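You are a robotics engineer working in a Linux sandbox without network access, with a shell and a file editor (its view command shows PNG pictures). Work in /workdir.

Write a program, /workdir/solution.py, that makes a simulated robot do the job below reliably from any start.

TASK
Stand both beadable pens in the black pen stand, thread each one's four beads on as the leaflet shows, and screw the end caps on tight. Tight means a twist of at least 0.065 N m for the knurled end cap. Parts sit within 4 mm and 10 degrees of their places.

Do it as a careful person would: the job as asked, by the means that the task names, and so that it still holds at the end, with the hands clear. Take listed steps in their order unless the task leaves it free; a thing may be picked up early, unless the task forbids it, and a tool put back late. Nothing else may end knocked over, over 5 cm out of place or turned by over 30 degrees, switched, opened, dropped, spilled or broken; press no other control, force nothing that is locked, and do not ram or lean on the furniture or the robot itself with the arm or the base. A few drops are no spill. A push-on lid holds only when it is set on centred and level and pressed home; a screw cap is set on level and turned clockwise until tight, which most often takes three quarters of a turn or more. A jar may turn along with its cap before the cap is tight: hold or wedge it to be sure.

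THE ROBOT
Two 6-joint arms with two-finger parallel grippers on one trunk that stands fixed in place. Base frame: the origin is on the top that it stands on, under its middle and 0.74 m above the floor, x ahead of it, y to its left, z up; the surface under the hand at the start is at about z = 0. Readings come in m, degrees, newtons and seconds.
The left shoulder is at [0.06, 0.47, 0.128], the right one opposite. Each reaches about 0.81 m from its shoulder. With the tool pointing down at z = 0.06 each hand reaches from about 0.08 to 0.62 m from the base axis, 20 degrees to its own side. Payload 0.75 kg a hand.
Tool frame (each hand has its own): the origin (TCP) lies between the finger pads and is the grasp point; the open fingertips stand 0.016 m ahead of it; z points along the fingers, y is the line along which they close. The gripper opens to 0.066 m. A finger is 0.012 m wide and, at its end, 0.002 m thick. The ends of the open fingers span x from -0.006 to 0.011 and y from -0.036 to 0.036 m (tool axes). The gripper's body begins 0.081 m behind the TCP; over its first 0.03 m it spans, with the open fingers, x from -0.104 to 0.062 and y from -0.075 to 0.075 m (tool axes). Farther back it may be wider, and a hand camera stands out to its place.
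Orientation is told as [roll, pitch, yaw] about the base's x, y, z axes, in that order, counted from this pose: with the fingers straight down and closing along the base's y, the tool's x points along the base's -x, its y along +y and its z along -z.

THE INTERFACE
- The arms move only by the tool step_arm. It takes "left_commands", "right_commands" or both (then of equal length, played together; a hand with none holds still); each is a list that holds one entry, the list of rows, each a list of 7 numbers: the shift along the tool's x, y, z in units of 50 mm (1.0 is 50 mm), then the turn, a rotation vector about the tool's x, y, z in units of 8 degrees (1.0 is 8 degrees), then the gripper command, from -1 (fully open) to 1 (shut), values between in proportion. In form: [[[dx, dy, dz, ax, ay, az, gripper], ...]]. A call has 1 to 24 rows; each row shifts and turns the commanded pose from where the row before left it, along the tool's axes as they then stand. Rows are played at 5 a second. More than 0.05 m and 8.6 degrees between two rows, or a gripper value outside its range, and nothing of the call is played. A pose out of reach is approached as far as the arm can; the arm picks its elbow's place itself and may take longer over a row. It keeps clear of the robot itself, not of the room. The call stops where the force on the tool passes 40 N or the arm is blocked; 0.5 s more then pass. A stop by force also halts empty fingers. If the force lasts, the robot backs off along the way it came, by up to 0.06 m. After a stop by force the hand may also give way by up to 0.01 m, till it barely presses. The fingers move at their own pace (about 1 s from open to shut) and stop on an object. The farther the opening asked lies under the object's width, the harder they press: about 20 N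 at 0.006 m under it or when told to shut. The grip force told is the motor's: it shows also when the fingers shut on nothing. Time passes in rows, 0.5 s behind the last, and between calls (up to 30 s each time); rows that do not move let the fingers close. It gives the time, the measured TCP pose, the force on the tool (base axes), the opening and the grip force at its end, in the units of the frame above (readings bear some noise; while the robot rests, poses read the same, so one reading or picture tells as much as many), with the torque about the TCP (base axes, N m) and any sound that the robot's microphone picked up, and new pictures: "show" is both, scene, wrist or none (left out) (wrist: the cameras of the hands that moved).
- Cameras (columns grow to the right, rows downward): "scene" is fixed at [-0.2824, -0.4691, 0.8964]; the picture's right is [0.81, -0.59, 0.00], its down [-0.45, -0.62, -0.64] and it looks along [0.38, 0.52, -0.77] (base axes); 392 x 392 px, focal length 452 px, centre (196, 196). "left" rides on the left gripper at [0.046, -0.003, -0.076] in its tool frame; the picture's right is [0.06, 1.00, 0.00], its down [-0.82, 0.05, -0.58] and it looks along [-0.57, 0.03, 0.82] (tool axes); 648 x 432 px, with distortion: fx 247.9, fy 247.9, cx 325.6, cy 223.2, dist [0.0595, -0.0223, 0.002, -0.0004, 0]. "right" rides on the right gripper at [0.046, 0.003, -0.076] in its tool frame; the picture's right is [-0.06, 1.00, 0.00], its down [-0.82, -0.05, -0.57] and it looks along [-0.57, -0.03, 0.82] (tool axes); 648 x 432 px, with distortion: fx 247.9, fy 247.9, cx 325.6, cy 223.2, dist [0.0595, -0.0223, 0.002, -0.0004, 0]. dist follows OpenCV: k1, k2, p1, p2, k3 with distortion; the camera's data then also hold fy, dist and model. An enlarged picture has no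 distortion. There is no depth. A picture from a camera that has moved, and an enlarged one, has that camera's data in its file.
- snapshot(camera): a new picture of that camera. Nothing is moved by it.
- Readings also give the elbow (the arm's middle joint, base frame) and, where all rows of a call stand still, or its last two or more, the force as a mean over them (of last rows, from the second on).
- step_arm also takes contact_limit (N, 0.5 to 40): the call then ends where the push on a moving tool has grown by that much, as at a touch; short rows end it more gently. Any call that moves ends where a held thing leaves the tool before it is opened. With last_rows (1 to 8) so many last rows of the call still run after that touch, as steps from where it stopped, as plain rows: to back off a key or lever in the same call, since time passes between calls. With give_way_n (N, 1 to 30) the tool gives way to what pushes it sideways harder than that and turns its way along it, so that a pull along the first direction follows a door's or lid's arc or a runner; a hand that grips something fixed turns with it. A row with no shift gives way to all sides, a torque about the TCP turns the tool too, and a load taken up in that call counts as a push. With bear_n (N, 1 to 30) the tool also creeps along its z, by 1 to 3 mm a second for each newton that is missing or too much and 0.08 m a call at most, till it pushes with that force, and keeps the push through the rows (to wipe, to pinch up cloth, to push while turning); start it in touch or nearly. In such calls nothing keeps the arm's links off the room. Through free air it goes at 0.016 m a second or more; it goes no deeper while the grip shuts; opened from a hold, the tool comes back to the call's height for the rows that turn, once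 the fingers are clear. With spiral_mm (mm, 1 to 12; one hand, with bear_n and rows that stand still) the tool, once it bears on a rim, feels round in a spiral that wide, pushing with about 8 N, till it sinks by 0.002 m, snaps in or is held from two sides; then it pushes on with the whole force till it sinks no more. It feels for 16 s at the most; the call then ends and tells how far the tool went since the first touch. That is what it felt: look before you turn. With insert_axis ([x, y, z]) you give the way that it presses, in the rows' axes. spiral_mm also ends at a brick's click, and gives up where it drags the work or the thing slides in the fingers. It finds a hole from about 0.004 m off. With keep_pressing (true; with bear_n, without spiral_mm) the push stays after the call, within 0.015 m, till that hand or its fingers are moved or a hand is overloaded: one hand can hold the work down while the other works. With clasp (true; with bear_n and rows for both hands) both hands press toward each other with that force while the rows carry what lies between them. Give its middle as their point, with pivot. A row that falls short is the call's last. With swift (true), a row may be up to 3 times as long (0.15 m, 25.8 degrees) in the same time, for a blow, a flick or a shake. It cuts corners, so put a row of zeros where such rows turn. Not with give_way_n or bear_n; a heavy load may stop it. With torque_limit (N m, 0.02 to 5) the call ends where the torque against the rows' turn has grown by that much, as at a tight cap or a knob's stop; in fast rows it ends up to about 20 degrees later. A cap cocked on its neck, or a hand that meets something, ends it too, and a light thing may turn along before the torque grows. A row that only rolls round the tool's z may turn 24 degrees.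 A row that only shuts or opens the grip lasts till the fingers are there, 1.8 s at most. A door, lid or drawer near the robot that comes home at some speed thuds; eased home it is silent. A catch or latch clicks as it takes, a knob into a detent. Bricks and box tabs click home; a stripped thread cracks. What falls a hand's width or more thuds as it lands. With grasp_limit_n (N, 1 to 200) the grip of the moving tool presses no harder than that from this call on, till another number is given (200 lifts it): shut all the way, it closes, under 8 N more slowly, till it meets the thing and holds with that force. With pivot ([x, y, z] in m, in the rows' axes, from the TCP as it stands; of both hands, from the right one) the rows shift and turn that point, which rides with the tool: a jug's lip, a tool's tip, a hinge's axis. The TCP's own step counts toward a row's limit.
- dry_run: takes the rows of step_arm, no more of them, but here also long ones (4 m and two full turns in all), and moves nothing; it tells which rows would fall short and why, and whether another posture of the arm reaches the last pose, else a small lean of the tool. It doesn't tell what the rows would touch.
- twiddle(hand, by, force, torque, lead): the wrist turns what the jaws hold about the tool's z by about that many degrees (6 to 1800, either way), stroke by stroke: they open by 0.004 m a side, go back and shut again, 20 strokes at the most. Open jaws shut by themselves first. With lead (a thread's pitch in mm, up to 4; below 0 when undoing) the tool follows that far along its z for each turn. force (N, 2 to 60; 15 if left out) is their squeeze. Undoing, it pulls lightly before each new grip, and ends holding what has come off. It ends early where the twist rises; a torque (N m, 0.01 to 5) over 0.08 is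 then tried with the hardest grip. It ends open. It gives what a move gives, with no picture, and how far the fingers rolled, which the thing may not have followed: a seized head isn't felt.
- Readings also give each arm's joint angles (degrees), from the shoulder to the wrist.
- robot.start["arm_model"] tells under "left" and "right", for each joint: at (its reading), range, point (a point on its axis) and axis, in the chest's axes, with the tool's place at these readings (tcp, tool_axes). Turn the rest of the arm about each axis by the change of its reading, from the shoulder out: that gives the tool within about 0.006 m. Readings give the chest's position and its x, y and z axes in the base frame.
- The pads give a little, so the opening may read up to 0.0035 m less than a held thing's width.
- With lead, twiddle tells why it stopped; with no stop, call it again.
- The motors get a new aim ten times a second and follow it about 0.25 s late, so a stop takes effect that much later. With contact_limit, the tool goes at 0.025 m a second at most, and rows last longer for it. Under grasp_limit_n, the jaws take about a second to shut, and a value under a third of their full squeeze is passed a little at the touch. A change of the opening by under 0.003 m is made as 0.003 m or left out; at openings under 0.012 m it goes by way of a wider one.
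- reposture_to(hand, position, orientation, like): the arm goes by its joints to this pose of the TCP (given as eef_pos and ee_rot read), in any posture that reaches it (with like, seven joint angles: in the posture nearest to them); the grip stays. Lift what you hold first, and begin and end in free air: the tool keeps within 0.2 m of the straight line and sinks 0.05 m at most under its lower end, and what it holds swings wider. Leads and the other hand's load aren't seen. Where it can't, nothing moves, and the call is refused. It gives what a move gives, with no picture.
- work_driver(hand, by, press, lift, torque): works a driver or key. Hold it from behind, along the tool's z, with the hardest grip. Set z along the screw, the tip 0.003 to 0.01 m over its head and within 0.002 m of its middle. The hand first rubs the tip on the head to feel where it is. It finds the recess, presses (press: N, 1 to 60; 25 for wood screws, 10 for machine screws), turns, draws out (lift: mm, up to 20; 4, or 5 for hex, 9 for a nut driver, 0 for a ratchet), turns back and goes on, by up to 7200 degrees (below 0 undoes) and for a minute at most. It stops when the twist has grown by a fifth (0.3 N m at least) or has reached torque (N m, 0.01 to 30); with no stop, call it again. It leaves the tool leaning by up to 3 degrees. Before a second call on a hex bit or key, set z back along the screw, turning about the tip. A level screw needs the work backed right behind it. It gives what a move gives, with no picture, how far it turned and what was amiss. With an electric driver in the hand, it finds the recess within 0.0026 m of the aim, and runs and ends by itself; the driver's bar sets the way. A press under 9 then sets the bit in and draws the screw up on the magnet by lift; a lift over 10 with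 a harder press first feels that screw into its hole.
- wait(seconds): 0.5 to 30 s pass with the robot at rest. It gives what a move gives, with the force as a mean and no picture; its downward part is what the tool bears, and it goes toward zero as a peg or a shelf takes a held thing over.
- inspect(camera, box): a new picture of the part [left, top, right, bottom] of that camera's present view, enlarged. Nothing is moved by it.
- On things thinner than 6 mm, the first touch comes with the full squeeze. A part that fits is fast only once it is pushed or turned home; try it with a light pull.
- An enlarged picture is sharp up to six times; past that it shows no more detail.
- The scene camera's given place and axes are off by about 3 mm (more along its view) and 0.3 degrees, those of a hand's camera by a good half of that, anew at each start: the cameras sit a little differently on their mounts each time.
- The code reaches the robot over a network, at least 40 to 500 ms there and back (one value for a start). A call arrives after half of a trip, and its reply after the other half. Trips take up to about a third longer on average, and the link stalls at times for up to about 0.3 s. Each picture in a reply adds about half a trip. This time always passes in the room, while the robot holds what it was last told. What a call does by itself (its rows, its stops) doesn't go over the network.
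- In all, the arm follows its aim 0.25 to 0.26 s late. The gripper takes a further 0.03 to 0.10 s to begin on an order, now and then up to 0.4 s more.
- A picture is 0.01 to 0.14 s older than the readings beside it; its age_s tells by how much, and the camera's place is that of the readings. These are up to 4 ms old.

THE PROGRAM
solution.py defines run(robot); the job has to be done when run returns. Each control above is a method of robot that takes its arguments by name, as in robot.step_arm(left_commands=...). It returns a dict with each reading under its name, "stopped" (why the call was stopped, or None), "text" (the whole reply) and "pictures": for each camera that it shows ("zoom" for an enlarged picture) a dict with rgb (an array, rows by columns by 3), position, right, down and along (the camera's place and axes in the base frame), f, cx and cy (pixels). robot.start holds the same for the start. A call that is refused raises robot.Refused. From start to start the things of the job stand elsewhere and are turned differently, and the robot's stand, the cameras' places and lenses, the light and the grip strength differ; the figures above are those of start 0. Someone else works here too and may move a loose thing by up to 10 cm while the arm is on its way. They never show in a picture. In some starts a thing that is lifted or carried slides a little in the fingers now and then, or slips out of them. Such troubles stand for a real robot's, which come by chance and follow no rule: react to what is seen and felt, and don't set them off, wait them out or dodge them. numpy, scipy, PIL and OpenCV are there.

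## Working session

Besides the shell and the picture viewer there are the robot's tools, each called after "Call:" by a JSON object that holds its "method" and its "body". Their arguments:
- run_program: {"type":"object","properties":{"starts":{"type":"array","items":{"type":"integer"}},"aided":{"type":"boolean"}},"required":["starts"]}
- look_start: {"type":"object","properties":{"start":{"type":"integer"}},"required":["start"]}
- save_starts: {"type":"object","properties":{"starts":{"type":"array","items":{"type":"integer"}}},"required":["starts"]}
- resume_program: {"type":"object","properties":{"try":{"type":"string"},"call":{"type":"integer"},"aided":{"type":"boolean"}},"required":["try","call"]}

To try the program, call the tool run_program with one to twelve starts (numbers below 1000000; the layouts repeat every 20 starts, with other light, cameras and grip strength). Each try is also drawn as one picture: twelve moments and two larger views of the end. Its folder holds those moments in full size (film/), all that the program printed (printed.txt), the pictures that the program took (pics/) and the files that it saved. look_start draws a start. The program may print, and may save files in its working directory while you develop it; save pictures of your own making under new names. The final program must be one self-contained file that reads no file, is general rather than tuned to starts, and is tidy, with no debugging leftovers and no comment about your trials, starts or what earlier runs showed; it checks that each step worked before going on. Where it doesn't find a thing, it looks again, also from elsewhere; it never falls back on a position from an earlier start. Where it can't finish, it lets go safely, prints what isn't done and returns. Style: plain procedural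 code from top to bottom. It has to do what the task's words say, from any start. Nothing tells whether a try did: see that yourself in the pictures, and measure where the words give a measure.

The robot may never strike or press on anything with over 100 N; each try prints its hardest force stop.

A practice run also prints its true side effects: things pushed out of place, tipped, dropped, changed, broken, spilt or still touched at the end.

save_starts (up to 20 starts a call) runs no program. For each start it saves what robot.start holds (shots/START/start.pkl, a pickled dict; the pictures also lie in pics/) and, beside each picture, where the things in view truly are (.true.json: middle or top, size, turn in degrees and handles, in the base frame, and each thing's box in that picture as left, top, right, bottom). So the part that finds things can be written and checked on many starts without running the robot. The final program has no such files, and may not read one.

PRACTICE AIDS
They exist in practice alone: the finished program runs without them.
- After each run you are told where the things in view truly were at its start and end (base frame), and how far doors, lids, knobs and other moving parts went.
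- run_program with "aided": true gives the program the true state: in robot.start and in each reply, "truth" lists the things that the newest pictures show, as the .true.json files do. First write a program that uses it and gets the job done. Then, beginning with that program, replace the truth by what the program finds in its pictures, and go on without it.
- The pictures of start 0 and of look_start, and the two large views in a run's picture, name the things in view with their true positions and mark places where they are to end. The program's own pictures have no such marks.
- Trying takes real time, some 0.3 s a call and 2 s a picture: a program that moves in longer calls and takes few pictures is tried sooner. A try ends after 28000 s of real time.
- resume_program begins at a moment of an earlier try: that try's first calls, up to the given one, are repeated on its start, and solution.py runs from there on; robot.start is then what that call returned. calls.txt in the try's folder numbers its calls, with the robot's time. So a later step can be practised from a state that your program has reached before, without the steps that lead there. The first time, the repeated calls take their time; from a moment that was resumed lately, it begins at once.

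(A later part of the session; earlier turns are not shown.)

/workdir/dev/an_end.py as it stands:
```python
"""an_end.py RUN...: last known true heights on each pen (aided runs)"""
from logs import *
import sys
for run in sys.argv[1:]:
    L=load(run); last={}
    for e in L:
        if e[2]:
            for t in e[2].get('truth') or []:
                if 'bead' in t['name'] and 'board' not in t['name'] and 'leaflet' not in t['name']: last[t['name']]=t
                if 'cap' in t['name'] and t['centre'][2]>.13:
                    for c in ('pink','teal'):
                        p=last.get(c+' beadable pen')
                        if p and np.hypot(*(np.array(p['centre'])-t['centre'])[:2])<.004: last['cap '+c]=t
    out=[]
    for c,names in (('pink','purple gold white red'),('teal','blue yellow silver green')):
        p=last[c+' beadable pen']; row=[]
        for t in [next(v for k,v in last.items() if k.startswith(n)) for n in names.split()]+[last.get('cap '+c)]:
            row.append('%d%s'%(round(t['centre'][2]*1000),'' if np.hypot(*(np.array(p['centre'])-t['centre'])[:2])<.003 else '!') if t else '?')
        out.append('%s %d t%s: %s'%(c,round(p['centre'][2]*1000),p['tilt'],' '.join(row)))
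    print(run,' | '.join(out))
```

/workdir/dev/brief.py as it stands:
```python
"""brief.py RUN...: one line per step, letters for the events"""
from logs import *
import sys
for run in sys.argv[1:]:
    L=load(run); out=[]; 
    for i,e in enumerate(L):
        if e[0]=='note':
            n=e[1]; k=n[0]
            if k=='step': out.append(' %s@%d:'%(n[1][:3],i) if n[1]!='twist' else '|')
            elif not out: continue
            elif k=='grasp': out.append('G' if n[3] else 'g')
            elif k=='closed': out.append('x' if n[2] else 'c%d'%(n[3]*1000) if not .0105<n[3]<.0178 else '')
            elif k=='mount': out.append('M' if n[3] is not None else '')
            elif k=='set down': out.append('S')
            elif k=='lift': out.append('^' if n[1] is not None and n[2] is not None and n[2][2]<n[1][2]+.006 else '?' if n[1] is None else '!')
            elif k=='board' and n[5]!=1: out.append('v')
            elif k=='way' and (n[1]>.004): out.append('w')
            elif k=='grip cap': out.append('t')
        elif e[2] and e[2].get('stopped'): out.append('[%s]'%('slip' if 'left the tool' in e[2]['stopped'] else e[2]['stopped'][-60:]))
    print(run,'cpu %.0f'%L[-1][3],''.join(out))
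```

Call:
{"method": "run_program", "body": {"starts": [1058,1062,1071,1078,1064,1065,1066,1067,1068,1069,1075,1077], "aided": true}}

```text
start 1058: the program ran to its end; ended at 1352 s after 984 calls; force stops 0; side effects: none; picture: runs/052_start1058/film.png
truly, at the start (base frame, m): black pen stand middle [0.128, -0.018, 0.024], turned -81.0 degrees; pink beadable pen middle [0.158, 0.185, 0.078], turned -90.0 degrees; purple round bead middle [0.16, -0.153, 0.014], turned 3.0 degrees; gold spacer bead middle [0.001, 0.169, 0.004], turned 102.0 degrees; red round bead middle [0.169, 0.063, 0.008], turned -164.0 degrees; teal beadable pen middle [0.158, -0.195, 0.078], turned -90.0 degrees; blue round bead middle [0.084, 0.277, 0.008], turned -135.0 degrees; yellow faceted bead middle [0.037, 0.227, 0.013], turned -27.0 degrees; green round bead middle [0.016, -0.284, 0.008], turned -172.0 degrees; pink t-shirt middle [0.362, -0.461, 0.026], its own corners (two of the hem, then the upper outer ends) [[0.38, -0.468, 0.001], [0.346, -0.41, 0.001], [0.324, -0.374, 0.005], [0.429, -0.534, 0.001]], the middle of its top edge [0.361, -0.346, 0.001], 24% lying open; beaded pens leaflet middle [0.349, 0.098, 0.133], turned -89.0 degrees; bead board middle [0.1, -0.195, 0.025], turned -90.0 degrees
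truly, at the end (base frame, m): black pen stand middle [0.128, -0.018, 0.024], turned -81.0 degrees; pink beadable pen middle [0.122, 0.021, 0.076], turned -176.0 degrees; purple round bead middle [0.122, 0.021, 0.089], turned 139.0 degrees; gold spacer bead middle [0.122, 0.021, 0.101], turned -161.0 degrees; white faceted bead middle [0.121, 0.021, 0.112], turned -114.0 degrees; red round bead middle [0.121, 0.021, 0.127], turned -115.0 degrees; teal beadable pen middle [0.134, -0.058, 0.076], turned 6.0 degrees; blue round bead middle [0.134, -0.058, 0.089], turned 83.0 degrees; green round bead middle [0.134, -0.057, 0.127], turned 115.0 degrees; knurled end cap middle [0.122, 0.021, 0.142], turned -52.0 degrees; knurled end cap middle [0.134, -0.058, 0.142], turned 33.0 degrees; pink t-shirt middle [0.362, -0.461, 0.026], its own corners (two of the hem, then the upper outer ends) [[0.38, -0.468, 0.001], [0.346, -0.41, 0.001], [0.324, -0.374, 0.005], [0.429, -0.534, 0.001]], the middle of its top edge [0.361, -0.346, 0.001], 24% lying open; bead board middle [0.1, -0.199, 0.025], turned -91.0 degrees; bead board middle [0.1, 0.187, 0.025], turned -90.0 degrees; beaded pens leaflet middle [0.349, 0.098, 0.133], turned -89.0 degrees
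Both pens are beaded and their caps are tight.

start 1062: the program ran to its end; ended at 1163 s after 761 calls; force stops 0; side effects: none; picture: runs/052_start1062/film.png
truly, at the start (base frame, m): black pen stand middle [0.218, -0.021, 0.024], turned -91.0 degrees; pink beadable pen middle [0.258, 0.185, 0.078], turned -90.0 degrees; purple round bead middle [0.14, -0.143, 0.014], turned -90.0 degrees; gold spacer bead middle [0.183, 0.273, 0.004], turned 146.0 degrees; white faceted bead middle [0.244, -0.125, 0.013], turned -125.0 degrees; red round bead middle [0.257, 0.235, 0.014], turned -162.0 degrees; teal beadable pen middle [0.258, -0.195, 0.078], turned -90.0 degrees; blue round bead middle [0.253, 0.096, 0.008], turned -111.0 degrees; yellow faceted bead middle [0.323, 0.184, 0.007], turned 114.0 degrees; silver spacer bead middle [0.25, -0.253, 0.01], turned 79.0 degrees; green round bead middle [0.182, -0.205, 0.014], turned -115.0 degrees; knurled end cap middle [0.226, 0.175, 0.013], turned 100.0 degrees; knurled end cap middle [0.195, -0.264, 0.013], turned 22.0 degrees; beaded pens leaflet middle [0.466, 0.079, 0.133], turned -94.0 degrees; bead board middle [0.2, 0.185, 0.025], turned -90.0 degrees; bead board middle [0.2, -0.195, 0.025], turned -90.0 degrees
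truly, at the end (base frame, m): black pen stand middle [0.218, -0.021, 0.024], turned -91.0 degrees; pink beadable pen middle [0.219, 0.019, 0.076], turned 176.0 degrees; purple round bead middle [0.219, 0.02, 0.089], turned 44.0 degrees; gold spacer bead middle [0.219, 0.02, 0.101], turned 152.0 degrees; white faceted bead middle [0.219, 0.02, 0.112], turned 136.0 degrees; red round bead middle [0.219, 0.02, 0.127], turned -34.0 degrees; teal beadable pen middle [0.218, -0.061, 0.076], turned -94.0 degrees; blue round bead middle [0.218, -0.06, 0.089], turned -61.0 degrees; yellow faceted bead middle [0.218, -0.06, 0.104], turned 71.0 degrees; silver spacer bead middle [0.218, -0.061, 0.115], turned 91.0 degrees; knurled end cap middle [0.219, 0.019, 0.142], turned -15.0 degrees; knurled end cap middle [0.218, -0.061, 0.142], turned -19.0 degrees; pink t-shirt middle [0.462, -0.461, 0.026], its own corners (two of the hem, then the upper outer ends) [[0.48, -0.468, 0.001], [0.446, -0.41, 0.001], [0.424, -0.374, 0.005], [0.529, -0.534, 0.001]], the middle of its top edge [0.462, -0.346, 0.001], 24% lying open; bead board middle [0.199, -0.2, 0.025], turned -91.0 degrees; bead board middle [0.207, 0.179, 0.025], turned -91.0 degrees
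Both pens are beaded and their caps are tight.

start 1071: the program ran to its end; ended at 926 s after 790 calls; force stops 0; side effects: none; picture: runs/052_start1071/film.png
truly, at the start (base frame, m): black pen stand middle [0.214, -0.047, 0.024], turned -88.0 degrees; pink beadable pen middle [0.258, 0.135, 0.078], turned -90.0 degrees; purple round bead middle [0.194, -0.209, 0.014], turned -49.0 degrees; gold spacer bead middle [0.289, 0.108, 0.01], turned 5.0 degrees; white faceted bead middle [0.178, -0.247, 0.013], turned -147.0 degrees; red round bead middle [0.152, 0.186, 0.014], turned -138.0 degrees; teal beadable pen middle [0.258, -0.245, 0.078], turned -90.0 degrees; blue round bead middle [0.101, 0.12, 0.008], turned 11.0 degrees; yellow faceted bead middle [0.231, 0.098, 0.013], turned -58.0 degrees; silver spacer bead middle [0.297, -0.272, 0.004], turned -167.0 degrees; green round bead middle [0.15, -0.208, 0.014], turned 51.0 degrees; knurled end cap middle [0.193, 0.175, 0.013], turned -105.0 degrees; knurled end cap middle [0.14, -0.297, 0.013], turned -90.0 degrees; bead board middle [0.2, -0.245, 0.025], turned -90.0 degrees; folded teal t-shirt middle [0.397, 0.828, 0.031], turned -90.0 degrees; folded purple t-shirt middle [0.404, 0.829, 0.01], turned -91.0 degrees
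truly, at the end (base frame, m): black pen stand middle [0.214, -0.047, 0.024], turned -88.0 degrees; pink beadable pen middle [0.213, -0.007, 0.076], turned 178.0 degrees; purple round bead middle [0.213, -0.008, 0.089], turned -33.0 degrees; gold spacer bead middle [0.213, -0.007, 0.101], turned 18.0 degrees; white faceted bead middle [0.213, -0.008, 0.112], turned -125.0 degrees; red round bead middle [0.213, -0.008, 0.127], turned -19.0 degrees; teal beadable pen middle [0.215, -0.087, 0.076], turned -92.0 degrees; blue round bead middle [0.215, -0.087, 0.089], turned -100.0 degrees; yellow faceted bead middle [0.215, -0.087, 0.104], turned -64.0 degrees; green round bead middle [0.215, -0.088, 0.127], turned 160.0 degrees; knurled end cap middle [0.213, -0.007, 0.142], turned 89.0 degrees; knurled end cap middle [0.215, -0.087, 0.142], turned 96.0 degrees; pink t-shirt middle [0.462, -0.511, 0.026], its own corners (two of the hem, then the upper outer ends) [[0.48, -0.518, 0.001], [0.446, -0.46, 0.001], [0.424, -0.424, 0.005], [0.529, -0.584, 0.001]], the middle of its top edge [0.461, -0.396, 0.001], 24% lying open; bead board middle [0.198, -0.248, 0.025], turned -90.0 degrees
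Both pens are beaded and their caps are tight.

start 1078: the program ran to its end; ended at 1324 s after 869 calls; force stops 0; side effects: none; picture: runs/052_start1078/film.png
truly, at the start (base frame, m): black pen stand middle [0.128, -0.018, 0.024], turned -81.0 degrees; pink beadable pen middle [0.158, 0.185, 0.078], turned -90.0 degrees; purple round bead middle [0.16, -0.153, 0.014], turned 3.0 degrees; white faceted bead middle [0.052, -0.214, 0.013], turned 118.0 degrees; teal beadable pen middle [0.158, -0.195, 0.078], turned -90.0 degrees; silver spacer bead middle [0.162, -0.255, 0.01], turned 57.0 degrees; green round bead middle [0.016, -0.284, 0.008], turned -172.0 degrees; knurled end cap middle [0.091, -0.285, 0.007], turned 69.0 degrees; pink t-shirt middle [0.362, -0.461, 0.026], its own corners (two of the hem, then the upper outer ends) [[0.38, -0.468, 0.001], [0.346, -0.41, 0.001], [0.324, -0.374, 0.005], [0.429, -0.534, 0.001]], the middle of its top edge [0.361, -0.346, 0.001], 24% lying open; beaded pens leaflet middle [0.349, 0.098, 0.133], turned -89.0 degrees; bead board middle [0.1, -0.195, 0.025], turned -90.0 degrees
truly, at the end (base frame, m): black pen stand middle [0.128, -0.018, 0.024], turned -81.0 degrees; pink beadable pen middle [0.122, 0.021, 0.076], turned -174.0 degrees; purple round bead middle [0.122, 0.021, 0.089], turned 161.0 degrees; gold spacer bead middle [0.121, 0.021, 0.101], turned -164.0 degrees; white faceted bead middle [0.121, 0.021, 0.112], turned 107.0 degrees; red round bead middle [0.121, 0.021, 0.127], turned 62.0 degrees; teal beadable pen middle [0.134, -0.058, 0.076], turned -85.0 degrees; knurled end cap middle [0.122, 0.021, 0.142], turned 29.0 degrees; knurled end cap middle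 [0.134, -0.058, 0.142], turned 21.0 degrees; pink t-shirt middle [0.362, -0.461, 0.026], its own corners (two of the hem, then the upper outer ends) [[0.38, -0.468, 0.001], [0.346, -0.41, 0.001], [0.324, -0.374, 0.005], [0.429, -0.534, 0.001]], the middle of its top edge [0.361, -0.346, 0.001], 24% lying open; bead board middle [0.105, -0.197, 0.025], turned -91.0 degrees; bead board middle [0.1, 0.189, 0.025], turned -90.0 degrees; beaded pens leaflet middle [0.349, 0.098, 0.133], turned -89.0 degrees
Both pens are beaded and their caps are tight.

start 1064: the program ran to its end; ended at 968 s after 782 calls; force stops 0; side effects: none; picture: runs/052_start1064/film.png
truly, at the start (base frame, m): black pen stand middle [0.265, -0.04, 0.024], turned -84.0 degrees; pink beadable pen middle [0.308, 0.135, 0.078], turned -90.0 degrees; purple round bead middle [0.276, -0.216, 0.014], turned 7.0 degrees; gold spacer bead middle [0.344, 0.222, 0.004], turned -157.0 degrees; white faceted bead middle [0.299, -0.305, 0.013], turned -113.0 degrees; red round bead middle [0.292, 0.066, 0.014], turned -163.0 degrees; teal beadable pen middle [0.308, -0.245, 0.078], turned -90.0 degrees; blue round bead middle [0.244, 0.093, 0.014], turned 112.0 degrees; silver spacer bead middle [0.311, -0.198, 0.01], turned -104.0 degrees; green round bead middle [0.255, -0.286, 0.014], turned -68.0 degrees; knurled end cap middle [0.342, 0.043, 0.007], turned -139.0 degrees; bead board middle [0.25, 0.135, 0.025], turned -90.0 degrees; beaded pens leaflet middle [0.505, -0.024, 0.133], turned -83.0 degrees; bead board middle [0.25, -0.245, 0.025], turned -90.0 degrees
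truly, at the end (base frame, m): black pen stand middle [0.265, -0.04, 0.024], turned -84.0 degrees; pink beadable pen middle [0.261, 0.0, 0.076], turned -174.0 degrees; purple round bead middle [0.262, 0.0, 0.089], turned 128.0 degrees; gold spacer bead middle [0.262, 0.0, 0.101], turned 79.0 degrees; white faceted bead middle [0.262, 0.0, 0.112], turned 128.0 degrees; red round bead middle [0.262, 0.0, 0.127], turned -67.0 degrees; teal beadable pen middle [0.269, -0.08, 0.076], turned -84.0 degrees; blue round bead middle [0.269, -0.08, 0.089], turned 95.0 degrees; silver spacer bead middle [0.269, -0.08, 0.115], turned 42.0 degrees; green round bead middle [0.269, -0.08, 0.127], turned -4.0 degrees; knurled end cap middle [0.269, -0.08, 0.142], turned -109.0 degrees; knurled end cap middle [0.261, 0.0, 0.142], turned 69.0 degrees; bead board middle [0.25, -0.246, 0.025], turned -90.0 degrees; pink t-shirt middle [0.512, -0.511, 0.026], its own corners (two of the hem, then the upper outer ends) [[0.53, -0.518, 0.001], [0.496, -0.46, 0.001], [0.474, -0.424, 0.005], [0.579, -0.584, 0.001]], the middle of its top edge [0.512, -0.396, 0.001], 24% lying open; bead board middle [0.25, 0.136, 0.025], turned -90.0 degrees
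Both pens are beaded and their caps are tight.

start 1065: the program ran to its end; ended at 893 s after 767 calls; force stops 0; side effects: none; picture: runs/052_start1065/film.png
truly, at the start (base frame, m): black pen stand middle [0.227, -0.051, 0.024], turned -76.0 degrees; pink beadable pen middle [0.258, 0.135, 0.078], turned -90.0 degrees; purple round bead middle [0.204, -0.292, 0.014], turned 116.0 degrees; gold spacer bead middle [0.28, 0.057, 0.01], turned 148.0 degrees; white faceted bead middle [0.145, -0.273, 0.013], turned -112.0 degrees; red round bead middle [0.246, 0.194, 0.014], turned 43.0 degrees; teal beadable pen middle [0.258, -0.245, 0.078], turned -90.0 degrees; blue round bead middle [0.172, 0.178, 0.014], turned 59.0 degrees; yellow faceted bead middle [0.191, 0.246, 0.007], turned -112.0 degrees; silver spacer bead middle [0.152, -0.199, 0.01], turned 115.0 degrees; green round bead middle [0.252, -0.313, 0.014], turned 28.0 degrees; knurled end cap middle [0.301, 0.113, 0.007], turned -87.0 degrees; knurled end cap middle [0.091, -0.27, 0.007], turned 77.0 degrees; beaded pens leaflet middle [0.454, -0.147, 0.133], turned -97.0 degrees; bead board middle [0.2, -0.245, 0.025], turned -90.0 degrees; pink t-shirt middle [0.462, -0.511, 0.026], its own corners (two of the hem, then the upper outer ends) [[0.48, -0.518, 0.001], [0.446, -0.46, 0.001], [0.424, -0.424, 0.005], [0.529, -0.584, 0.001]], the middle of its top edge [0.462, -0.396, 0.001], 24% lying open
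truly, at the end (base frame, m): black pen stand middle [0.227, -0.051, 0.024], turned -76.0 degrees; pink beadable pen middle [0.218, -0.013, 0.076], turned -170.0 degrees; purple round bead middle [0.217, -0.012, 0.089], turned 99.0 degrees; gold spacer bead middle [0.218, -0.012, 0.101], turned -13.0 degrees; white faceted bead middle [0.218, -0.012, 0.112], turned -94.0 degrees; red round bead middle [0.218, -0.013, 0.127], turned -116.0 degrees; teal beadable pen middle [0.236, -0.09, 0.076], turned -166.0 degrees; blue round bead middle [0.237, -0.09, 0.089], turned -19.0 degrees; yellow faceted bead middle [0.237, -0.09, 0.104], turned -4.0 degrees; green round bead middle [0.236, -0.091, 0.127], turned 43.0 degrees; knurled end cap middle [0.218, -0.013, 0.142], turned -179.0 degrees; knurled end cap middle [0.236, -0.09, 0.142], turned -126.0 degrees; pink t-shirt middle [0.462, -0.511, 0.026], its own corners (two of the hem, then the upper outer ends) [[0.48, -0.518, 0.001], [0.446, -0.46, 0.001], [0.424, -0.424, 0.005], [0.529, -0.584, 0.001]], the middle of its top edge [0.462, -0.396, 0.001], 24% lying open; bead board middle [0.199, -0.245, 0.025], turned -90.0 degrees; beaded pens leaflet middle [0.454, -0.147, 0.133], turned -97.0 degrees
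Both pens are beaded and their caps are tight.

start 1066: the program ran to its end; ended at 1508 s after 883 calls; force stops 0; side effects: none; picture: runs/052_start1066/film.png
truly, at the start (base frame, m): black pen stand middle [0.221, -0.011, 0.024], turned -87.0 degrees; pink beadable pen middle [0.258, 0.185, 0.078], turned -90.0 degrees; purple round bead middle [0.116, -0.245, 0.014], turned -79.0 degrees; gold spacer bead middle [0.237, 0.222, 0.01], turned -164.0 degrees; white faceted bead middle [0.13, -0.153, 0.013], turned 34.0 degrees; red round bead middle [0.203, 0.202, 0.014], turned -21.0 degrees; teal beadable pen middle [0.258, -0.195, 0.078], turned -90.0 degrees; blue round bead middle [0.165, 0.192, 0.014], turned 94.0 degrees; yellow faceted bead middle [0.189, 0.274, 0.007], turned 106.0 degrees; silver spacer bead middle [0.217, -0.106, 0.007], turned -5.0 degrees; green round bead middle [0.272, -0.149, 0.014], turned -35.0 degrees; knurled end cap middle [0.231, 0.094, 0.007], turned 3.0 degrees; knurled end cap middle [0.101, -0.214, 0.007], turned -178.0 degrees; beaded pens leaflet middle [0.432, -0.111, 0.133], turned -93.0 degrees; bead board middle [0.2, 0.185, 0.025], turned -90.0 degrees; bead board middle [0.2, -0.195, 0.025], turned -90.0 degrees
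truly, at the end (base frame, m): black pen stand middle [0.221, -0.011, 0.024], turned -87.0 degrees; pink beadable pen middle [0.219, 0.029, 0.076], turned -179.0 degrees; purple round bead middle [0.219, 0.028, 0.089], turned 5.0 degrees; gold spacer bead middle [0.219, 0.029, 0.101], turned -154.0 degrees; white faceted bead middle [0.219, 0.029, 0.112], turned -88.0 degrees; red round bead middle [0.219, 0.029, 0.127], turned 112.0 degrees; teal beadable pen middle [0.224, -0.051, 0.076], turned -90.0 degrees; yellow faceted bead middle [0.224, -0.051, 0.104], turned 72.0 degrees; green round bead middle [0.224, -0.051, 0.127], turned 98.0 degrees; knurled end cap middle [0.224, -0.051, 0.142], turned -39.0 degrees; knurled end cap middle [0.219, 0.029, 0.142], turned -138.0 degrees; pink t-shirt middle [0.462, -0.461, 0.026], its own corners (two of the hem, then the upper outer ends) [[0.48, -0.468, 0.001], [0.446, -0.41, 0.001], [0.424, -0.374, 0.005], [0.529, -0.534, 0.001]], the middle of its top edge [0.462, -0.346, 0.001], 24% lying open; bead board middle [0.2, -0.198, 0.025], turned -90.0 degrees; bead board middle [0.2, 0.183, 0.025], turned -90.0 degrees
Both pens are beaded and their caps are tight.

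start 1067: the program ran to its end; ended at 1120 s after 855 calls; force stops 0; side effects: none; picture: runs/052_start1067/film.png
truly, at the start (base frame, m): black pen stand middle [0.157, 0.002, 0.024], turned -88.0 degrees; pink beadable pen middle [0.208, 0.185, 0.078], turned -90.0 degrees; purple round bead middle [0.083, -0.319, 0.008], turned -4.0 degrees; gold spacer bead middle [0.168, 0.098, 0.007], turned 77.0 degrees; white faceted bead middle [0.17, -0.123, 0.013], turned -90.0 degrees; red round bead middle [0.082, 0.25, 0.014], turned 128.0 degrees; teal beadable pen middle [0.208, -0.195, 0.078], turned -90.0 degrees; blue round bead middle [0.267, 0.197, 0.008], turned 156.0 degrees; yellow faceted bead middle [0.073, 0.17, 0.013], turned -166.0 degrees; silver spacer bead middle [0.234, -0.137, 0.01], turned -42.0 degrees; green round bead middle [0.198, -0.295, 0.008], turned 85.0 degrees; knurled end cap middle [0.25, 0.099, 0.007], turned 167.0 degrees; knurled end cap middle [0.098, -0.19, 0.013], turned 98.0 degrees; beaded pens leaflet middle [0.429, -0.057, 0.133], turned -89.0 degrees; bead board middle [0.15, 0.185, 0.025], turned -90.0 degrees; bead board middle [0.15, -0.195, 0.025], turned -90.0 degrees
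truly, at the end (base frame, m): black pen stand middle [0.157, 0.002, 0.024], turned -89.0 degrees; pink beadable pen middle [0.156, 0.042, 0.076], turned -92.0 degrees; purple round bead middle [0.156, 0.043, 0.089], turned -61.0 degrees; gold spacer bead middle [0.156, 0.042, 0.101], turned 34.0 degrees; white faceted bead middle [0.155, 0.042, 0.112], turned 179.0 degrees; red round bead middle [0.155, 0.042, 0.127], turned 133.0 degrees; teal beadable pen middle [0.158, -0.038, 0.076], turned -89.0 degrees; blue round bead middle [0.157, -0.038, 0.089], turned -1.0 degrees; silver spacer bead middle [0.158, -0.037, 0.115], turned 75.0 degrees; green round bead middle [0.158, -0.038, 0.127], turned -2.0 degrees; knurled end cap middle [0.158, -0.038, 0.142], turned 30.0 degrees; knurled end cap middle [0.156, 0.042, 0.142], turned 163.0 degrees; pink t-shirt middle [0.412, -0.461, 0.026], its own corners (two of the hem, then the upper outer ends) [[0.43, -0.468, 0.001], [0.396, -0.41, 0.001], [0.374, -0.374, 0.005], [0.479, -0.534, 0.001]], the middle of its top edge [0.412, -0.346, 0.001], 24% lying open; bead board middle [0.15, -0.196, 0.025], turned -90.0 degrees; bead board middle [0.145, 0.184, 0.025], turned -91.0 degrees
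Both pens are beaded and their caps are tight.

start 1068: the program ran to its end; ended at 1125 s after 767 calls; force stops 0; side effects: none; picture: runs/052_start1068/film.png
truly, at the start (base frame, m): black pen stand middle [0.222, -0.006, 0.024], turned -87.0 degrees; pink beadable pen middle [0.258, 0.185, 0.078], turned -90.0 degrees; purple round bead middle [0.257, -0.086, 0.008], turned -147.0 degrees; gold spacer bead middle [0.277, 0.263, 0.01], turned 100.0 degrees; white faceted bead middle [0.219, -0.284, 0.007], turned 44.0 degrees; red round bead middle [0.117, 0.225, 0.014], turned 62.0 degrees; teal beadable pen middle [0.258, -0.195, 0.078], turned -90.0 degrees; blue round bead middle [0.215, 0.279, 0.008], turned -40.0 degrees; yellow faceted bead middle [0.227, 0.152, 0.013], turned 171.0 degrees; silver spacer bead middle [0.273, -0.268, 0.01], turned -44.0 degrees; green round bead middle [0.19, -0.222, 0.014], turned 112.0 degrees; knurled end cap middle [0.248, 0.097, 0.007], turned -18.0 degrees; knurled end cap middle [0.144, -0.217, 0.013], turned -96.0 degrees; beaded pens leaflet middle [0.46, 0.044, 0.133], turned -79.0 degrees; bead board middle [0.2, 0.185, 0.025], turned -90.0 degrees; bead board middle [0.2, -0.195, 0.025], turned -90.0 degrees
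truly, at the end (base frame, m): black pen stand middle [0.222, -0.006, 0.024], turned -87.0 degrees; pink beadable pen middle [0.22, 0.034, 0.076], turned 179.0 degrees; purple round bead middle [0.22, 0.034, 0.089], turned -39.0 degrees; gold spacer bead middle [0.22, 0.033, 0.101], turned 75.0 degrees; white faceted bead middle [0.22, 0.033, 0.112], turned -163.0 degrees; red round bead middle [0.22, 0.033, 0.127], turned 71.0 degrees; teal beadable pen middle [0.224, -0.046, 0.076], turned -87.0 degrees; knurled end cap middle [0.224, -0.046, 0.142], turned 31.0 degrees; knurled end cap middle [0.22, 0.034, 0.142], turned -31.0 degrees; pink t-shirt middle [0.462, -0.461, 0.026], its own corners (two of the hem, then the upper outer ends) [[0.48, -0.468, 0.001], [0.446, -0.41, 0.001], [0.424, -0.374, 0.005], [0.529, -0.534, 0.001]], the middle of its top edge [0.462, -0.346, 0.001], 24% lying open; bead board middle [0.199, -0.198, 0.025], turned -90.0 degrees; bead board middle [0.2, 0.186, 0.025], turned -90.0 degrees
Both pens are beaded and their caps are tight.

start 1069: the program ran to its end; ended at 1039 s after 801 calls; force stops 0; side effects: none; picture: runs/052_start1069/film.png
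truly, at the start (base frame, m): black pen stand middle [0.177, 0.004, 0.024], turned -99.0 degrees; pink beadable pen middle [0.208, 0.185, 0.078], turned -90.0 degrees; gold spacer bead middle [0.172, 0.239, 0.01], turned -132.0 degrees; white faceted bead middle [0.173, -0.18, 0.013], turned 130.0 degrees; red round bead middle [0.13, 0.26, 0.014], turned -173.0 degrees; teal beadable pen middle [0.208, -0.195, 0.078], turned -90.0 degrees; blue round bead middle [0.133, 0.199, 0.014], turned -172.0 degrees; yellow faceted bead middle [0.229, 0.274, 0.007], turned 164.0 degrees; green round bead middle [0.2, -0.12, 0.014], turned -146.0 degrees; knurled end cap middle [0.228, 0.121, 0.013], turned 112.0 degrees; knurled end cap middle [0.051, -0.249, 0.007], turned -111.0 degrees; pink t-shirt middle [0.412, -0.461, 0.026], its own corners (two of the hem, then the upper outer ends) [[0.43, -0.468, 0.001], [0.396, -0.41, 0.001], [0.374, -0.374, 0.005], [0.479, -0.534, 0.001]], the middle of its top edge [0.411, -0.346, 0.001], 24% lying open; bead board middle [0.15, -0.195, 0.025], turned -90.0 degrees
truly, at the end (base frame, m): black pen stand middle [0.177, 0.004, 0.024], turned -99.0 degrees; pink beadable pen middle [0.183, 0.043, 0.076], turned -11.0 degrees; purple round bead middle [0.183, 0.043, 0.089], turned 86.0 degrees; gold spacer bead middle [0.183, 0.043, 0.101], turned 78.0 degrees; white faceted bead middle [0.183, 0.043, 0.112], turned -16.0 degrees; red round bead middle [0.183, 0.043, 0.127], turned -173.0 degrees; teal beadable pen middle [0.17, -0.036, 0.076], turned -99.0 degrees; blue round bead middle [0.17, -0.035, 0.089], turned 85.0 degrees; green round bead middle [0.17, -0.035, 0.127], turned 134.0 degrees; knurled end cap middle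 [0.17, -0.036, 0.142], turned 141.0 degrees; knurled end cap middle [0.183, 0.043, 0.142], turned -84.0 degrees; pink t-shirt middle [0.412, -0.461, 0.026], its own corners (two of the hem, then the upper outer ends) [[0.43, -0.468, 0.001], [0.396, -0.41, 0.001], [0.374, -0.374, 0.005], [0.479, -0.534, 0.001]], the middle of its top edge [0.411, -0.346, 0.001], 24% lying open; bead board middle [0.15, -0.195, 0.025], turned -90.0 degrees; bead board middle [0.15, 0.186, 0.025], turned -90.0 degrees
Both pens are beaded and their caps are tight.

start 1075: the program ran to its end; ended at 1064 s after 787 calls; force stops 0; side effects: none; picture: runs/052_start1075/film.png
truly, at the start (base frame, m): black pen stand middle [0.3, 0.01, 0.024], turned -88.0 degrees; pink beadable pen middle [0.358, 0.185, 0.078], turned -90.0 degrees; purple round bead middle [0.343, -0.243, 0.014], turned 148.0 degrees; gold spacer bead middle [0.395, 0.131, 0.007], turned -42.0 degrees; white faceted bead middle [0.289, -0.151, 0.013], turned -111.0 degrees; red round bead middle [0.327, 0.131, 0.014], turned 58.0 degrees; teal beadable pen middle [0.358, -0.195, 0.078], turned -90.0 degrees; blue round bead middle [0.309, 0.168, 0.014], turned -176.0 degrees; yellow faceted bead middle [0.195, 0.266, 0.007], turned 20.0 degrees; silver spacer bead middle [0.204, -0.242, 0.007], turned -21.0 degrees; green round bead middle [0.379, -0.127, 0.014], turned -179.0 degrees; knurled end cap middle [0.258, 0.139, 0.013], turned 45.0 degrees; knurled end cap middle [0.194, -0.165, 0.007], turned 83.0 degrees; bead board middle [0.3, -0.195, 0.025], turned -90.0 degrees; bead board middle [0.3, 0.185, 0.025], turned -90.0 degrees; beaded pens leaflet middle [0.56, -0.104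, 0.133], turned -103.0 degrees
truly, at the end (base frame, m): black pen stand middle [0.3, 0.01, 0.024], turned -88.0 degrees; pink beadable pen middle [0.298, 0.05, 0.076], turned -88.0 degrees; purple round bead middle [0.298, 0.05, 0.089], turned 59.0 degrees; gold spacer bead middle [0.299, 0.05, 0.101], turned -175.0 degrees; white faceted bead middle [0.298, 0.05, 0.112], turned 148.0 degrees; red round bead middle [0.298, 0.05, 0.127], turned -93.0 degrees; teal beadable pen middle [0.301, -0.03, 0.076], turned -2.0 degrees; blue round bead middle [0.301, -0.03, 0.089], turned 24.0 degrees; yellow faceted bead middle [0.301, -0.03, 0.104], turned 94.0 degrees; silver spacer bead middle [0.301, -0.031, 0.115], turned -140.0 degrees; green round bead middle [0.301, -0.031, 0.127], turned 155.0 degrees; knurled end cap middle [0.301, -0.03, 0.142], turned -99.0 degrees; knurled end cap middle [0.298, 0.05, 0.142], turned 75.0 degrees; bead board middle [0.299, -0.196, 0.025], turned -90.0 degrees; pink t-shirt middle [0.562, -0.461, 0.026], its own corners (two of the hem, then the upper outer ends) [[0.58, -0.468, 0.001], [0.546, -0.41, 0.001], [0.524, -0.374, 0.005], [0.629, -0.534, 0.001]], the middle of its top edge [0.561, -0.346, 0.001], 24% lying open; bead board middle [0.299, 0.186, 0.025], turned -90.0 degrees
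Both pens are beaded and their caps are tight.

start 1077: the program ran to its end; ended at 1161 s after 885 calls; force stops 0; side effects: none; picture: runs/052_start1077/film.png
truly, at the start (base frame, m): black pen stand middle [0.232, 0.002, 0.024], turned -76.0 degrees; pink beadable pen middle [0.258, 0.185, 0.078], turned -90.0 degrees; gold spacer bead middle [0.219, 0.106, 0.01], turned -77.0 degrees; white faceted bead middle [0.177, -0.26, 0.013], turned -25.0 degrees; red round bead middle [0.33, 0.118, 0.008], turned -10.0 degrees; teal beadable pen middle [0.258, -0.195, 0.078], turned -90.0 degrees; blue round bead middle [0.175, 0.203, 0.014], turned 89.0 degrees; yellow faceted bead middle [0.283, 0.274, 0.007], turned -19.0 degrees; silver spacer bead middle [0.199, -0.223, 0.01], turned 47.0 degrees; green round bead middle [0.253, -0.145, 0.014], turned 37.0 degrees; knurled end cap middle [0.092, -0.251, 0.007], turned 91.0 degrees; pink t-shirt middle [0.462, -0.461, 0.026], its own corners (two of the hem, then the upper outer ends) [[0.48, -0.468, 0.001], [0.446, -0.41, 0.001], [0.424, -0.374, 0.005], [0.529, -0.534, 0.001]], the middle of its top edge [0.462, -0.346, 0.001], 24% lying open; bead board middle [0.2, -0.195, 0.025], turned -90.0 degrees; beaded pens leaflet middle [0.475, -0.067, 0.133], turned -102.0 degrees; bead board middle [0.2, 0.185, 0.025], turned -90.0 degrees
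truly, at the end (base frame, m): black pen stand middle [0.232, 0.002, 0.024], turned -76.0 degrees; pink beadable pen middle [0.223, 0.041, 0.076], turned -169.0 degrees; purple round bead middle [0.223, 0.041, 0.089], turned 97.0 degrees; gold spacer bead middle [0.223, 0.04, 0.101], turned -17.0 degrees; white faceted bead middle [0.223, 0.041, 0.112], turned -147.0 degrees; red round bead middle [0.223, 0.041, 0.127], turned -46.0 degrees; teal beadable pen middle [0.241, -0.037, 0.076], turned -79.0 degrees; green round bead middle [0.242, -0.038, 0.127], turned 166.0 degrees; knurled end cap middle [0.241, -0.037, 0.142], turned -152.0 degrees; knurled end cap middle [0.223, 0.041, 0.142], turned 180.0 degrees; pink t-shirt middle [0.462, -0.461, 0.026], its own corners (two of the hem, then the upper outer ends) [[0.48, -0.468, 0.001], [0.446, -0.41, 0.001], [0.424, -0.374, 0.005], [0.529, -0.534, 0.001]], the middle of its top edge [0.462, -0.346, 0.001], 24% lying open; bead board middle [0.2, -0.192, 0.025], turned -89.0 degrees; bead board middle [0.2, 0.185, 0.025], turned -90.0 degrees
Both pens are beaded and their caps are tight.
```

```bash
cd /workdir/dev; R=$(ls ../runs | grep ^052); python3 brief.py $R; python3 an_end.py $R | cut -c1-220; python3 an_law.py $R | tail -30 | cut -c1-200; python3 an_align.py 052 | grep mean
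```

```text
052_start1058 cpu 201  pin@132:GM tea@205:GM blu@286:GSGxGSGM pur@512:GM yel@589:G^M[slip]GSGwM gol@869:GM sil@948:GM whi@1012:GM gre@1072:GM[slip]GM red@1204:GSGM cap@1342:GM|tttt cap@1571:GSGSGM|tttt
052_start1062 cpu 71  pin@131:GM tea@199:GM blu@271:GM pur@344:G^M yel@424:GM gol@610:GM sil@681:GM whi@752:GM gre@815:GM red@885:GM cap@971:GM|tttt cap@1206:GGM|tttt
052_start1064 cpu 61  pin@133:GM tea@210:GM blu@288:G^M pur@367:GM yel@439:GM gol@528:GM sil@605:GM whi@691:GM gre@782:GM red@860:GM cap@946:GSGM|tttt cap@1242:GM|tttt
052_start1065 cpu 64  pin@132:GM tea@219:GM blu@290:GM pur@368:GM yel@442:GM gol@531:GM sil@636:G^M whi@718:GM gre@787:GM red@856:GM cap@938:GM|tttt cap@1173:GSGM|tttt
052_start1066 cpu 114  pin@131:GM tea@201:GM blu@275:GM pur@356:GM yel@428:G[slip]GM gol@593:GM sil@657:GSGM whi@876:G^M gre@955:GM red@1036:G^M cap@1131:GSGSGM|tttt cap@1456:GM|tttt
052_start1067 cpu 100  pin@133:GM tea@205:GM blu@289:GM pur@365:GSGM yel@480:GM gol@548:GSGM sil@733:GM whi@794:GM gre@861:GM red@948:G^M cap@1036:GM|tttt[slip]ttt cap@1341:GGM|tttt
052_start1068 cpu 69  pin@132:GM tea@212:GM blu@282:GM pur@364:GM yel@476:GM gol@556:GM sil@641:GM whi@725:GM gre@799:GG^M red@939:GM cap@1009:GM|tttt cap@1244:GM|tttt
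052_start1069 cpu 95  pin@137:GM tea@203:GM blu@273:G^M pur@353:GM yel@421:GM gol@491:GM sil@569:GM whi@894:GM gre@960:GM red@1031:GM cap@1101:GM|tttt cap@1322:GM|tttt
052_start1071 cpu 73  pin@135:GM tea@200:GM blu@276:GM pur@352:G^M yel@442:GM gol@518:GM[slip]GM sil@698:GM whi@795:GM gre@859:GGM red@983:G^M cap@1064:G^M|tttt cap@1294:G^M|ttttt
052_start1075 cpu 60  pin@129:GM tea@205:GM blu@274:GM pur@358:GM yel@436:GM gol@526:GM sil@677:GM whi@757:GM gre@830:GM red@905:GM cap@991:GMMM|tttt cap@1293:GM|tttt
052_start1077 cpu 76  pin@128:GM tea@202:GM blu@281:GM pur@353:GM yel@427:GM gol@512:GM sil@593:G^M whi@686:GM gre@751:GM red@828:GSGM cap@1086:GM|tttt cap@1362:GM[slip]GSGM|tttt
052_start1078 cpu 162  pin@132:GM tea@199:GM blu@275:GSGSGM pur@461:GM yel@534:G^M gol@614:GM sil@694:GM whi@768:GM gre@845:GM red@928:GM cap@1044:GM|tttt[slip]t cap@1302:GSGSGM|ttttt
052_start1058 pink 76 t0: 89 101 112 127 142 | teal 76 t0: 89 104 115 127 142
052_start1062 pink 76 t0: 89 101 112 127 142 | teal 76 t0: 89 104 115 127 142
052_start1064 pink 76 t0: 89 101 112 127 142 | teal 76 t0: 89 104 115 127 142
052_start1065 pink 76 t0: 89 101 112 127 142 | teal 76 t0: 89 104 115 127 142
052_start1066 pink 76 t0: 89 101 112 127 142 | teal 76 t0: 89 104 115 127 142
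052_start1067 pink 76 t0: 89 101 112 127 142 | teal 76 t0: 89 104 115 127 142
052_start1068 pink 76 t0: 89 101 112 127 142 | teal 76 t0: 89 104 115 127 142
052_start1069 pink 76 t0: 89 101 112 127 142 | teal 76 t0: 89 104 115 127 142
052_start1071 pink 76 t0: 89 101 112 127 142 | teal 76 t0: 89 104 115 127 142
052_start1075 pink 76 t0: 89 101 112 127 142 | teal 76 t0: 89 104 115 127 142
052_start1077 pink 76 t0: 89 101 112 127 142 | teal 76 t0: 89 104 115 127 142
052_start1078 pink 76 t0: 89 101 112 127 142 | teal 76 t0: 89 104 115 127 142
1058 F33 1057/5:8 1064/5:6 1072/5:5 1080/6:8 1088/6:11 1096/6:9 1104/7:12 1109/7:9
1058 F33 1042/2:6 1065/3:9 1073/4:7 1081/4:9 1089/5:10 1097/5:10 1105/5:13 1113/6:15
1062 F33 1002/5:5 1026/5:3 1049/5:4 1073/6:6 1097/7:12 1106/7:14 1113/8:15 1121/8:16
1062 F33 1000/5:3 1023/5:5 1048/5:2 1072/6:5 1096/7:10 1104/7:12 1112/8:13 1120/8:14
1064 F33 959/0:6 983/0:1 1007/0:1 1031/0:4 1055/3:5 1079/4:4 1103/5:16 1111/6:15
1064 F33 1004/6:4 1029/5:3 1053/4:6 1078/5:8 1101/6:14 1109/6:13 1117/7:14 1125/7:17
1065 F27 972/2:4 996/2:1 1020/2:7 1044/2:5 1068/3:4 1092/4:8 1115/5:18 1122/7:18
1065 F27 1012/5:3 1036/5:5 1060/5:7 1084/6:7 1108/7:10 1114/7:14 1116/8:16 1116/7:15
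1066 F27 1033/6:2 1057/6:5 1076/7:3 1094/8:11 1102/8:12 1109/9:14 1116/9:12 1122/9:14
1066 F27 1081/5:4 1105/7:10 1111/7:14 1111/6:5 1111/5:6 1112/7:11 1118/7:12 1125/8:21
1067 F22 1130/5:7 1129/4:- 1134/8:15 1134/8:10 1134/7:7 1135/8:12 1136/9:16 1137/9:13
1067 F22 1027/3:5 1050/4:4 1073/4:9 1079/4:8 1086/5:9 1093/5:12 1098/5:13 1106/6:14
1068 F33 978/3:4 1002/1:3 1025/1:2 1050/1:8 1074/1:8 1098/2:12 1106/2:14 1113/3:18
1068 F33 1018/4:2 1042/5:5 1066/5:7 1090/6:8 1098/7:13 1105/7:10 1113/8:13 1121/8:18
1069 F24 976/2:3 1000/2:6 1024/1:4 1049/1:1 1073/2:7 1096/3:7 1120/5:16 1128/5:19
1069 F24 1019/4:3 1043/4:7 1067/5:8 1090/6:7 1109/6:13 1116/8:15 1123/8:16 1129/9:19
1071 F23 1020/5:4 1043/5:3 1065/5:5 1086/6:9 1094/6:5 1100/7:11 1107/7:11 1113/8:15
1071 F23 1084/5:- 1108/8:16 1113/9:13 1113/8:10 1113/8:11 1113/7:7 1113/7:6 1115/9:17
1075 F34 993/3:-1 1018/4:5 1042/4:3 1066/4:4 1090/5:12 1098/5:12 1106/6:13 1114/6:14
1075 F33 994/3:6 1017/2:4 1041/2:1 1065/2:11 1073/2:7 1096/4:13 1103/4:17 1111/5:17
1077 F33 1021/5:4 1046/5:6 1069/5:6 1095/6:8 1101/7:9 1109/7:12 1118/7:17 1125/8:16
1077 F33 1037/5:4 1061/5:6 1085/6:8 1093/6:8 1101/7:15 1109/7:9 1117/8:14 1124/8:18
1078 F21 1115/7:10 1120/7:14 1120/6:9 1113/-1:- 1113/-1:- 1118/4:5 1119/5:9 1121/6:13
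1078 F21 1123/6:11 1120/3:7 1117/0:- 1123/6:10 1123/6:7 1123/6:8 1125/8:10 1126/8:15
cap 26 mean [-0.05  0.05] sd [0.98 0.69] norm pct [1.  1.7 2.2 2.7]
bead 96 mean [ 0.05 -0.03] sd [0.56 0.54] norm pct [0.7 1.1 1.4 1.6]
```

```bash
cd /workdir/dev; python3 show.py 052_start1075 991 1150 step,grasp,closed,load,mount,sight,pen,lower,lost | cut -c1-130 | head -32; python3 show.py 052_start1069 569 894 step,examine,examined,grasp,spot | grep -v ' -[2-9][0-9]$' | cut -c1-130 | head -50
```

```text
991 c495 t693 step cap teal
992 c495 t693 grasp cap cost 0.00 left (256.2 134.8 23.3) yaw179 p10 open 32
1000 c501 t703 sight cap moved (-0.4 0.3 -0.2) t0/az-31->t1/az-4 score 71 share 0.54 cap
1007 c504 t708 closed cap False w13.3 (2.4 -1.8 10.4) lean12 skew-1
1010 c506 t709 sight cap moved (-1.0 0.0 0.2) t2/az-55->t13/az14 score 43 share 0.54 cap
1011 c506 t709 load cap (1.4 0.3 10.1) lean23 skew-5 w13.3
1013 c506 t709 mount cap left yaw60 p23 holds True
1024 c515 t724 pen teal n=3 (304.0 -35.5 48.3) t0/az74 share 0.53 moved (-0.6 -2.5 0.8)
1026 c516 t724 sight cap moved (-0.0 0.3 -2.1) t0/az139->t1/az107 score 45 share 0.63 cap
1027 c516 t724 load cap (0.8 0.7 11.0) lean23 skew-5 w13.3
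1030 c517 t727 lower (-0.6 0.1 -1.5) None w13.3 F[-0.1, -0.1, 0.3]
1040 c521 t730 lower (-0.1 1.8 -2.0) None w13.3 F[2.4, -2.0, 5.7]
1044 c522 t731 lower (-0.1 2.0 -4.5) None w13.3 F[1.7, -2.2, 8.2]
1047 c523 t732 mount cap left yaw165 p23 holds True
1058 c532 t746 pen teal n=3 (303.8 -35.1 47.7) t0/az166 share 0.49 moved (-0.2 0.4 -0.7)
1060 c533 t746 sight cap moved (-0.1 0.3 -3.2) t0/az-91->t1/az-71 score 40 share 0.77 cap
1061 c533 t746 load cap (-0.0 0.7 12.4) lean23 skew-5 w13.3
1070 c537 t751 lower (-0.0 -0.3 1.0) None w13.3 F[-1.1, 2.2, -2.3]
1074 c538 t752 lower (-1.2 0.6 -1.0) None w13.3 F[1.5, -3.4, 4.9]
1078 c539 t753 lower (-0.7 1.3 -3.5) None w13.3 F[0.5, -1.4, 5.6]
1081 c540 t754 mount cap left yaw60 p23 holds True
1092 c549 t768 pen teal n=3 (303.4 -35.7 48.0) t0/az8 share 0.60 moved (-0.3 -0.6 0.3)
1094 c550 t768 sight cap moved (0.1 0.0 -1.1) t0/az-98->t1/az-150 score 45 share 0.70 cap
1095 c550 t768 load cap (-0.3 0.7 12.8) lean24 skew-5 w13.3
1098 c551 t770 lower (0.2 -0.5 -0.9) None w13.3 F[0.7, 0.3, 1.8]
1102 c552 t772 lower (-0.7 0.0 -0.3) None w13.3 F[1.0, -1.6, 3.0]
1114 c557 t776 lower (0.5 -0.1 -1.5) None w13.3 F[0.8, -1.7, 0.9]
1116 c558 t776 sight cap moved (0.7 0.0 -0.6) t0/az52->t0/az42 score 49 share 0.55 cap
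1117 c558 t776 load cap (-0.7 0.5 13.1) lean24 skew-5 w13.3
1121 c560 t779 LOST cap (306.1 -31.3 183.9)
1125 c563 t781 sight cap moved (0.0 -0.1 -1.8) t0/az8->t2/az32 score 86 share 0.77 cap
1127 c563 t781 step twist teal
569 c290 t394 step silver teal
577 c295 t404 examine white (173.4 -181.2 13.1) {'cap': -59, 'faceted': -88, 'spacer': -56}
581 c297 t408 examine white (173.4 -181.2 13.1) {'cap': -46, 'faceted': -82, 'spacer': -73}
589 c302 t418 examine cap (230.2 118.7 13.1) {'cap': 30, 'faceted': -14, 'spacer': -8}
593 c304 t422 examine cap (231.1 118.7 11.5) {'cap': 32, 'faceted': -29, 'spacer': -13}
596 c305 t422 examined cap (229.5 118.4 11.8) t0/az-159 hole -1.82
602 c308 t431 examine cap (51.3 -248.4 7.2) {'cap': 24, 'faceted': -19, 'spacer': -14}
606 c310 t434 examine cap (51.9 -248.2 0.9) {'cap': 17, 'faceted': -26, 'spacer': -37}
609 c311 t434 examined cap (50.7 -249.1 5.1) t0/az169 hole -1.90
614 c314 t439 spot (146.5 -137.9) white 72
616 c315 t439 spot (206.5 -193.9) cap -16
624 c319 t439 spot (230.5 -124.9) silver -17
626 c320 t439 spot (71.5 -123.9) cap -15
634 c324 t439 spot (120.5 -279.9) cap -13
639 c326 t450 examine white (146.6 -138.2 13.2) {'cap': -11, 'faceted': 43, 'spacer': -13}
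642 c327 t450 examined white (147.0 -138.5 13.5) t0/az74 hole 1.00
651 c332 t458 spot (167.8 68.3) cap -14
655 c334 t458 spot (73.8 112.3) cap -17
676 c345 t475 spot (234.0 -125.0) cap -9
678 c346 t475 spot (233.0 -264.0) silver -15
682 c348 t475 spot (75.0 -124.0) silver -15
694 c354 t485 examine silver (79.0 -120.0 13.5) {'cap': -45, 'faceted': -58, 'spacer': -34}
698 c356 t488 examine silver (79.0 -120.0 13.5) {'cap': -44, 'faceted': -61, 'spacer': -39}
702 c358 t491 examine cap (236.3 -122.1 13.1) {'cap': -36, 'faceted': -67, 'spacer': -35}
706 c360 t494 examine cap (236.3 -122.1 13.1) {'cap': -46, 'faceted': -76, 'spacer': -43}
740 c378 t518 spot (71.0 -122.0) silver -17
754 c386 t538 spot (72.0 111.0) silver -14
763 c390 t546 examine silver (73.0 106.1 13.9) {'cap': -39, 'faceted': -60, 'spacer': -38}
767 c392 t550 examine silver (73.0 106.1 13.9) {'cap': -45, 'faceted': -60, 'spacer': -36}
774 c396 t558 spot (235.0 -128.0) silver -17
794 c406 t575 spot (121.5 -281.9) silver 13
796 c407 t575 spot (207.5 -197.9) cap -17
798 c408 t575 spot (229.5 -267.9) silver -17
800 c409 t575 spot (70.5 -266.9) silver -15
802 c410 t575 spot (230.5 -128.9) silver -15
815 c416 t585 examine silver (233.8 -132.2 14.0) {'cap': -32, 'faceted': -60, 'spacer': -29}
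821 c420 t592 examine silver (233.8 -132.2 14.0) {'cap': -39, 'faceted': -65, 'spacer': -36}
827 c424 t598 examine silver (119.7 -280.5 7.5) {'cap': -10, 'faceted': -17, 'spacer': 26}
832 c427 t606 examine silver (120.5 -280.8 7.9) {'cap': -12, 'faceted': -30, 'spacer': 6}
835 c428 t606 examined silver (119.4 -280.4 7.5) t50/az-84 hole -1.39
836 c428 t606 grasp silver cost 0.00 right (119.1 -277.5 23.0) yaw96 p-0 open 32
894 c455 t638 step white pink
cpu 95 pictures 236
```

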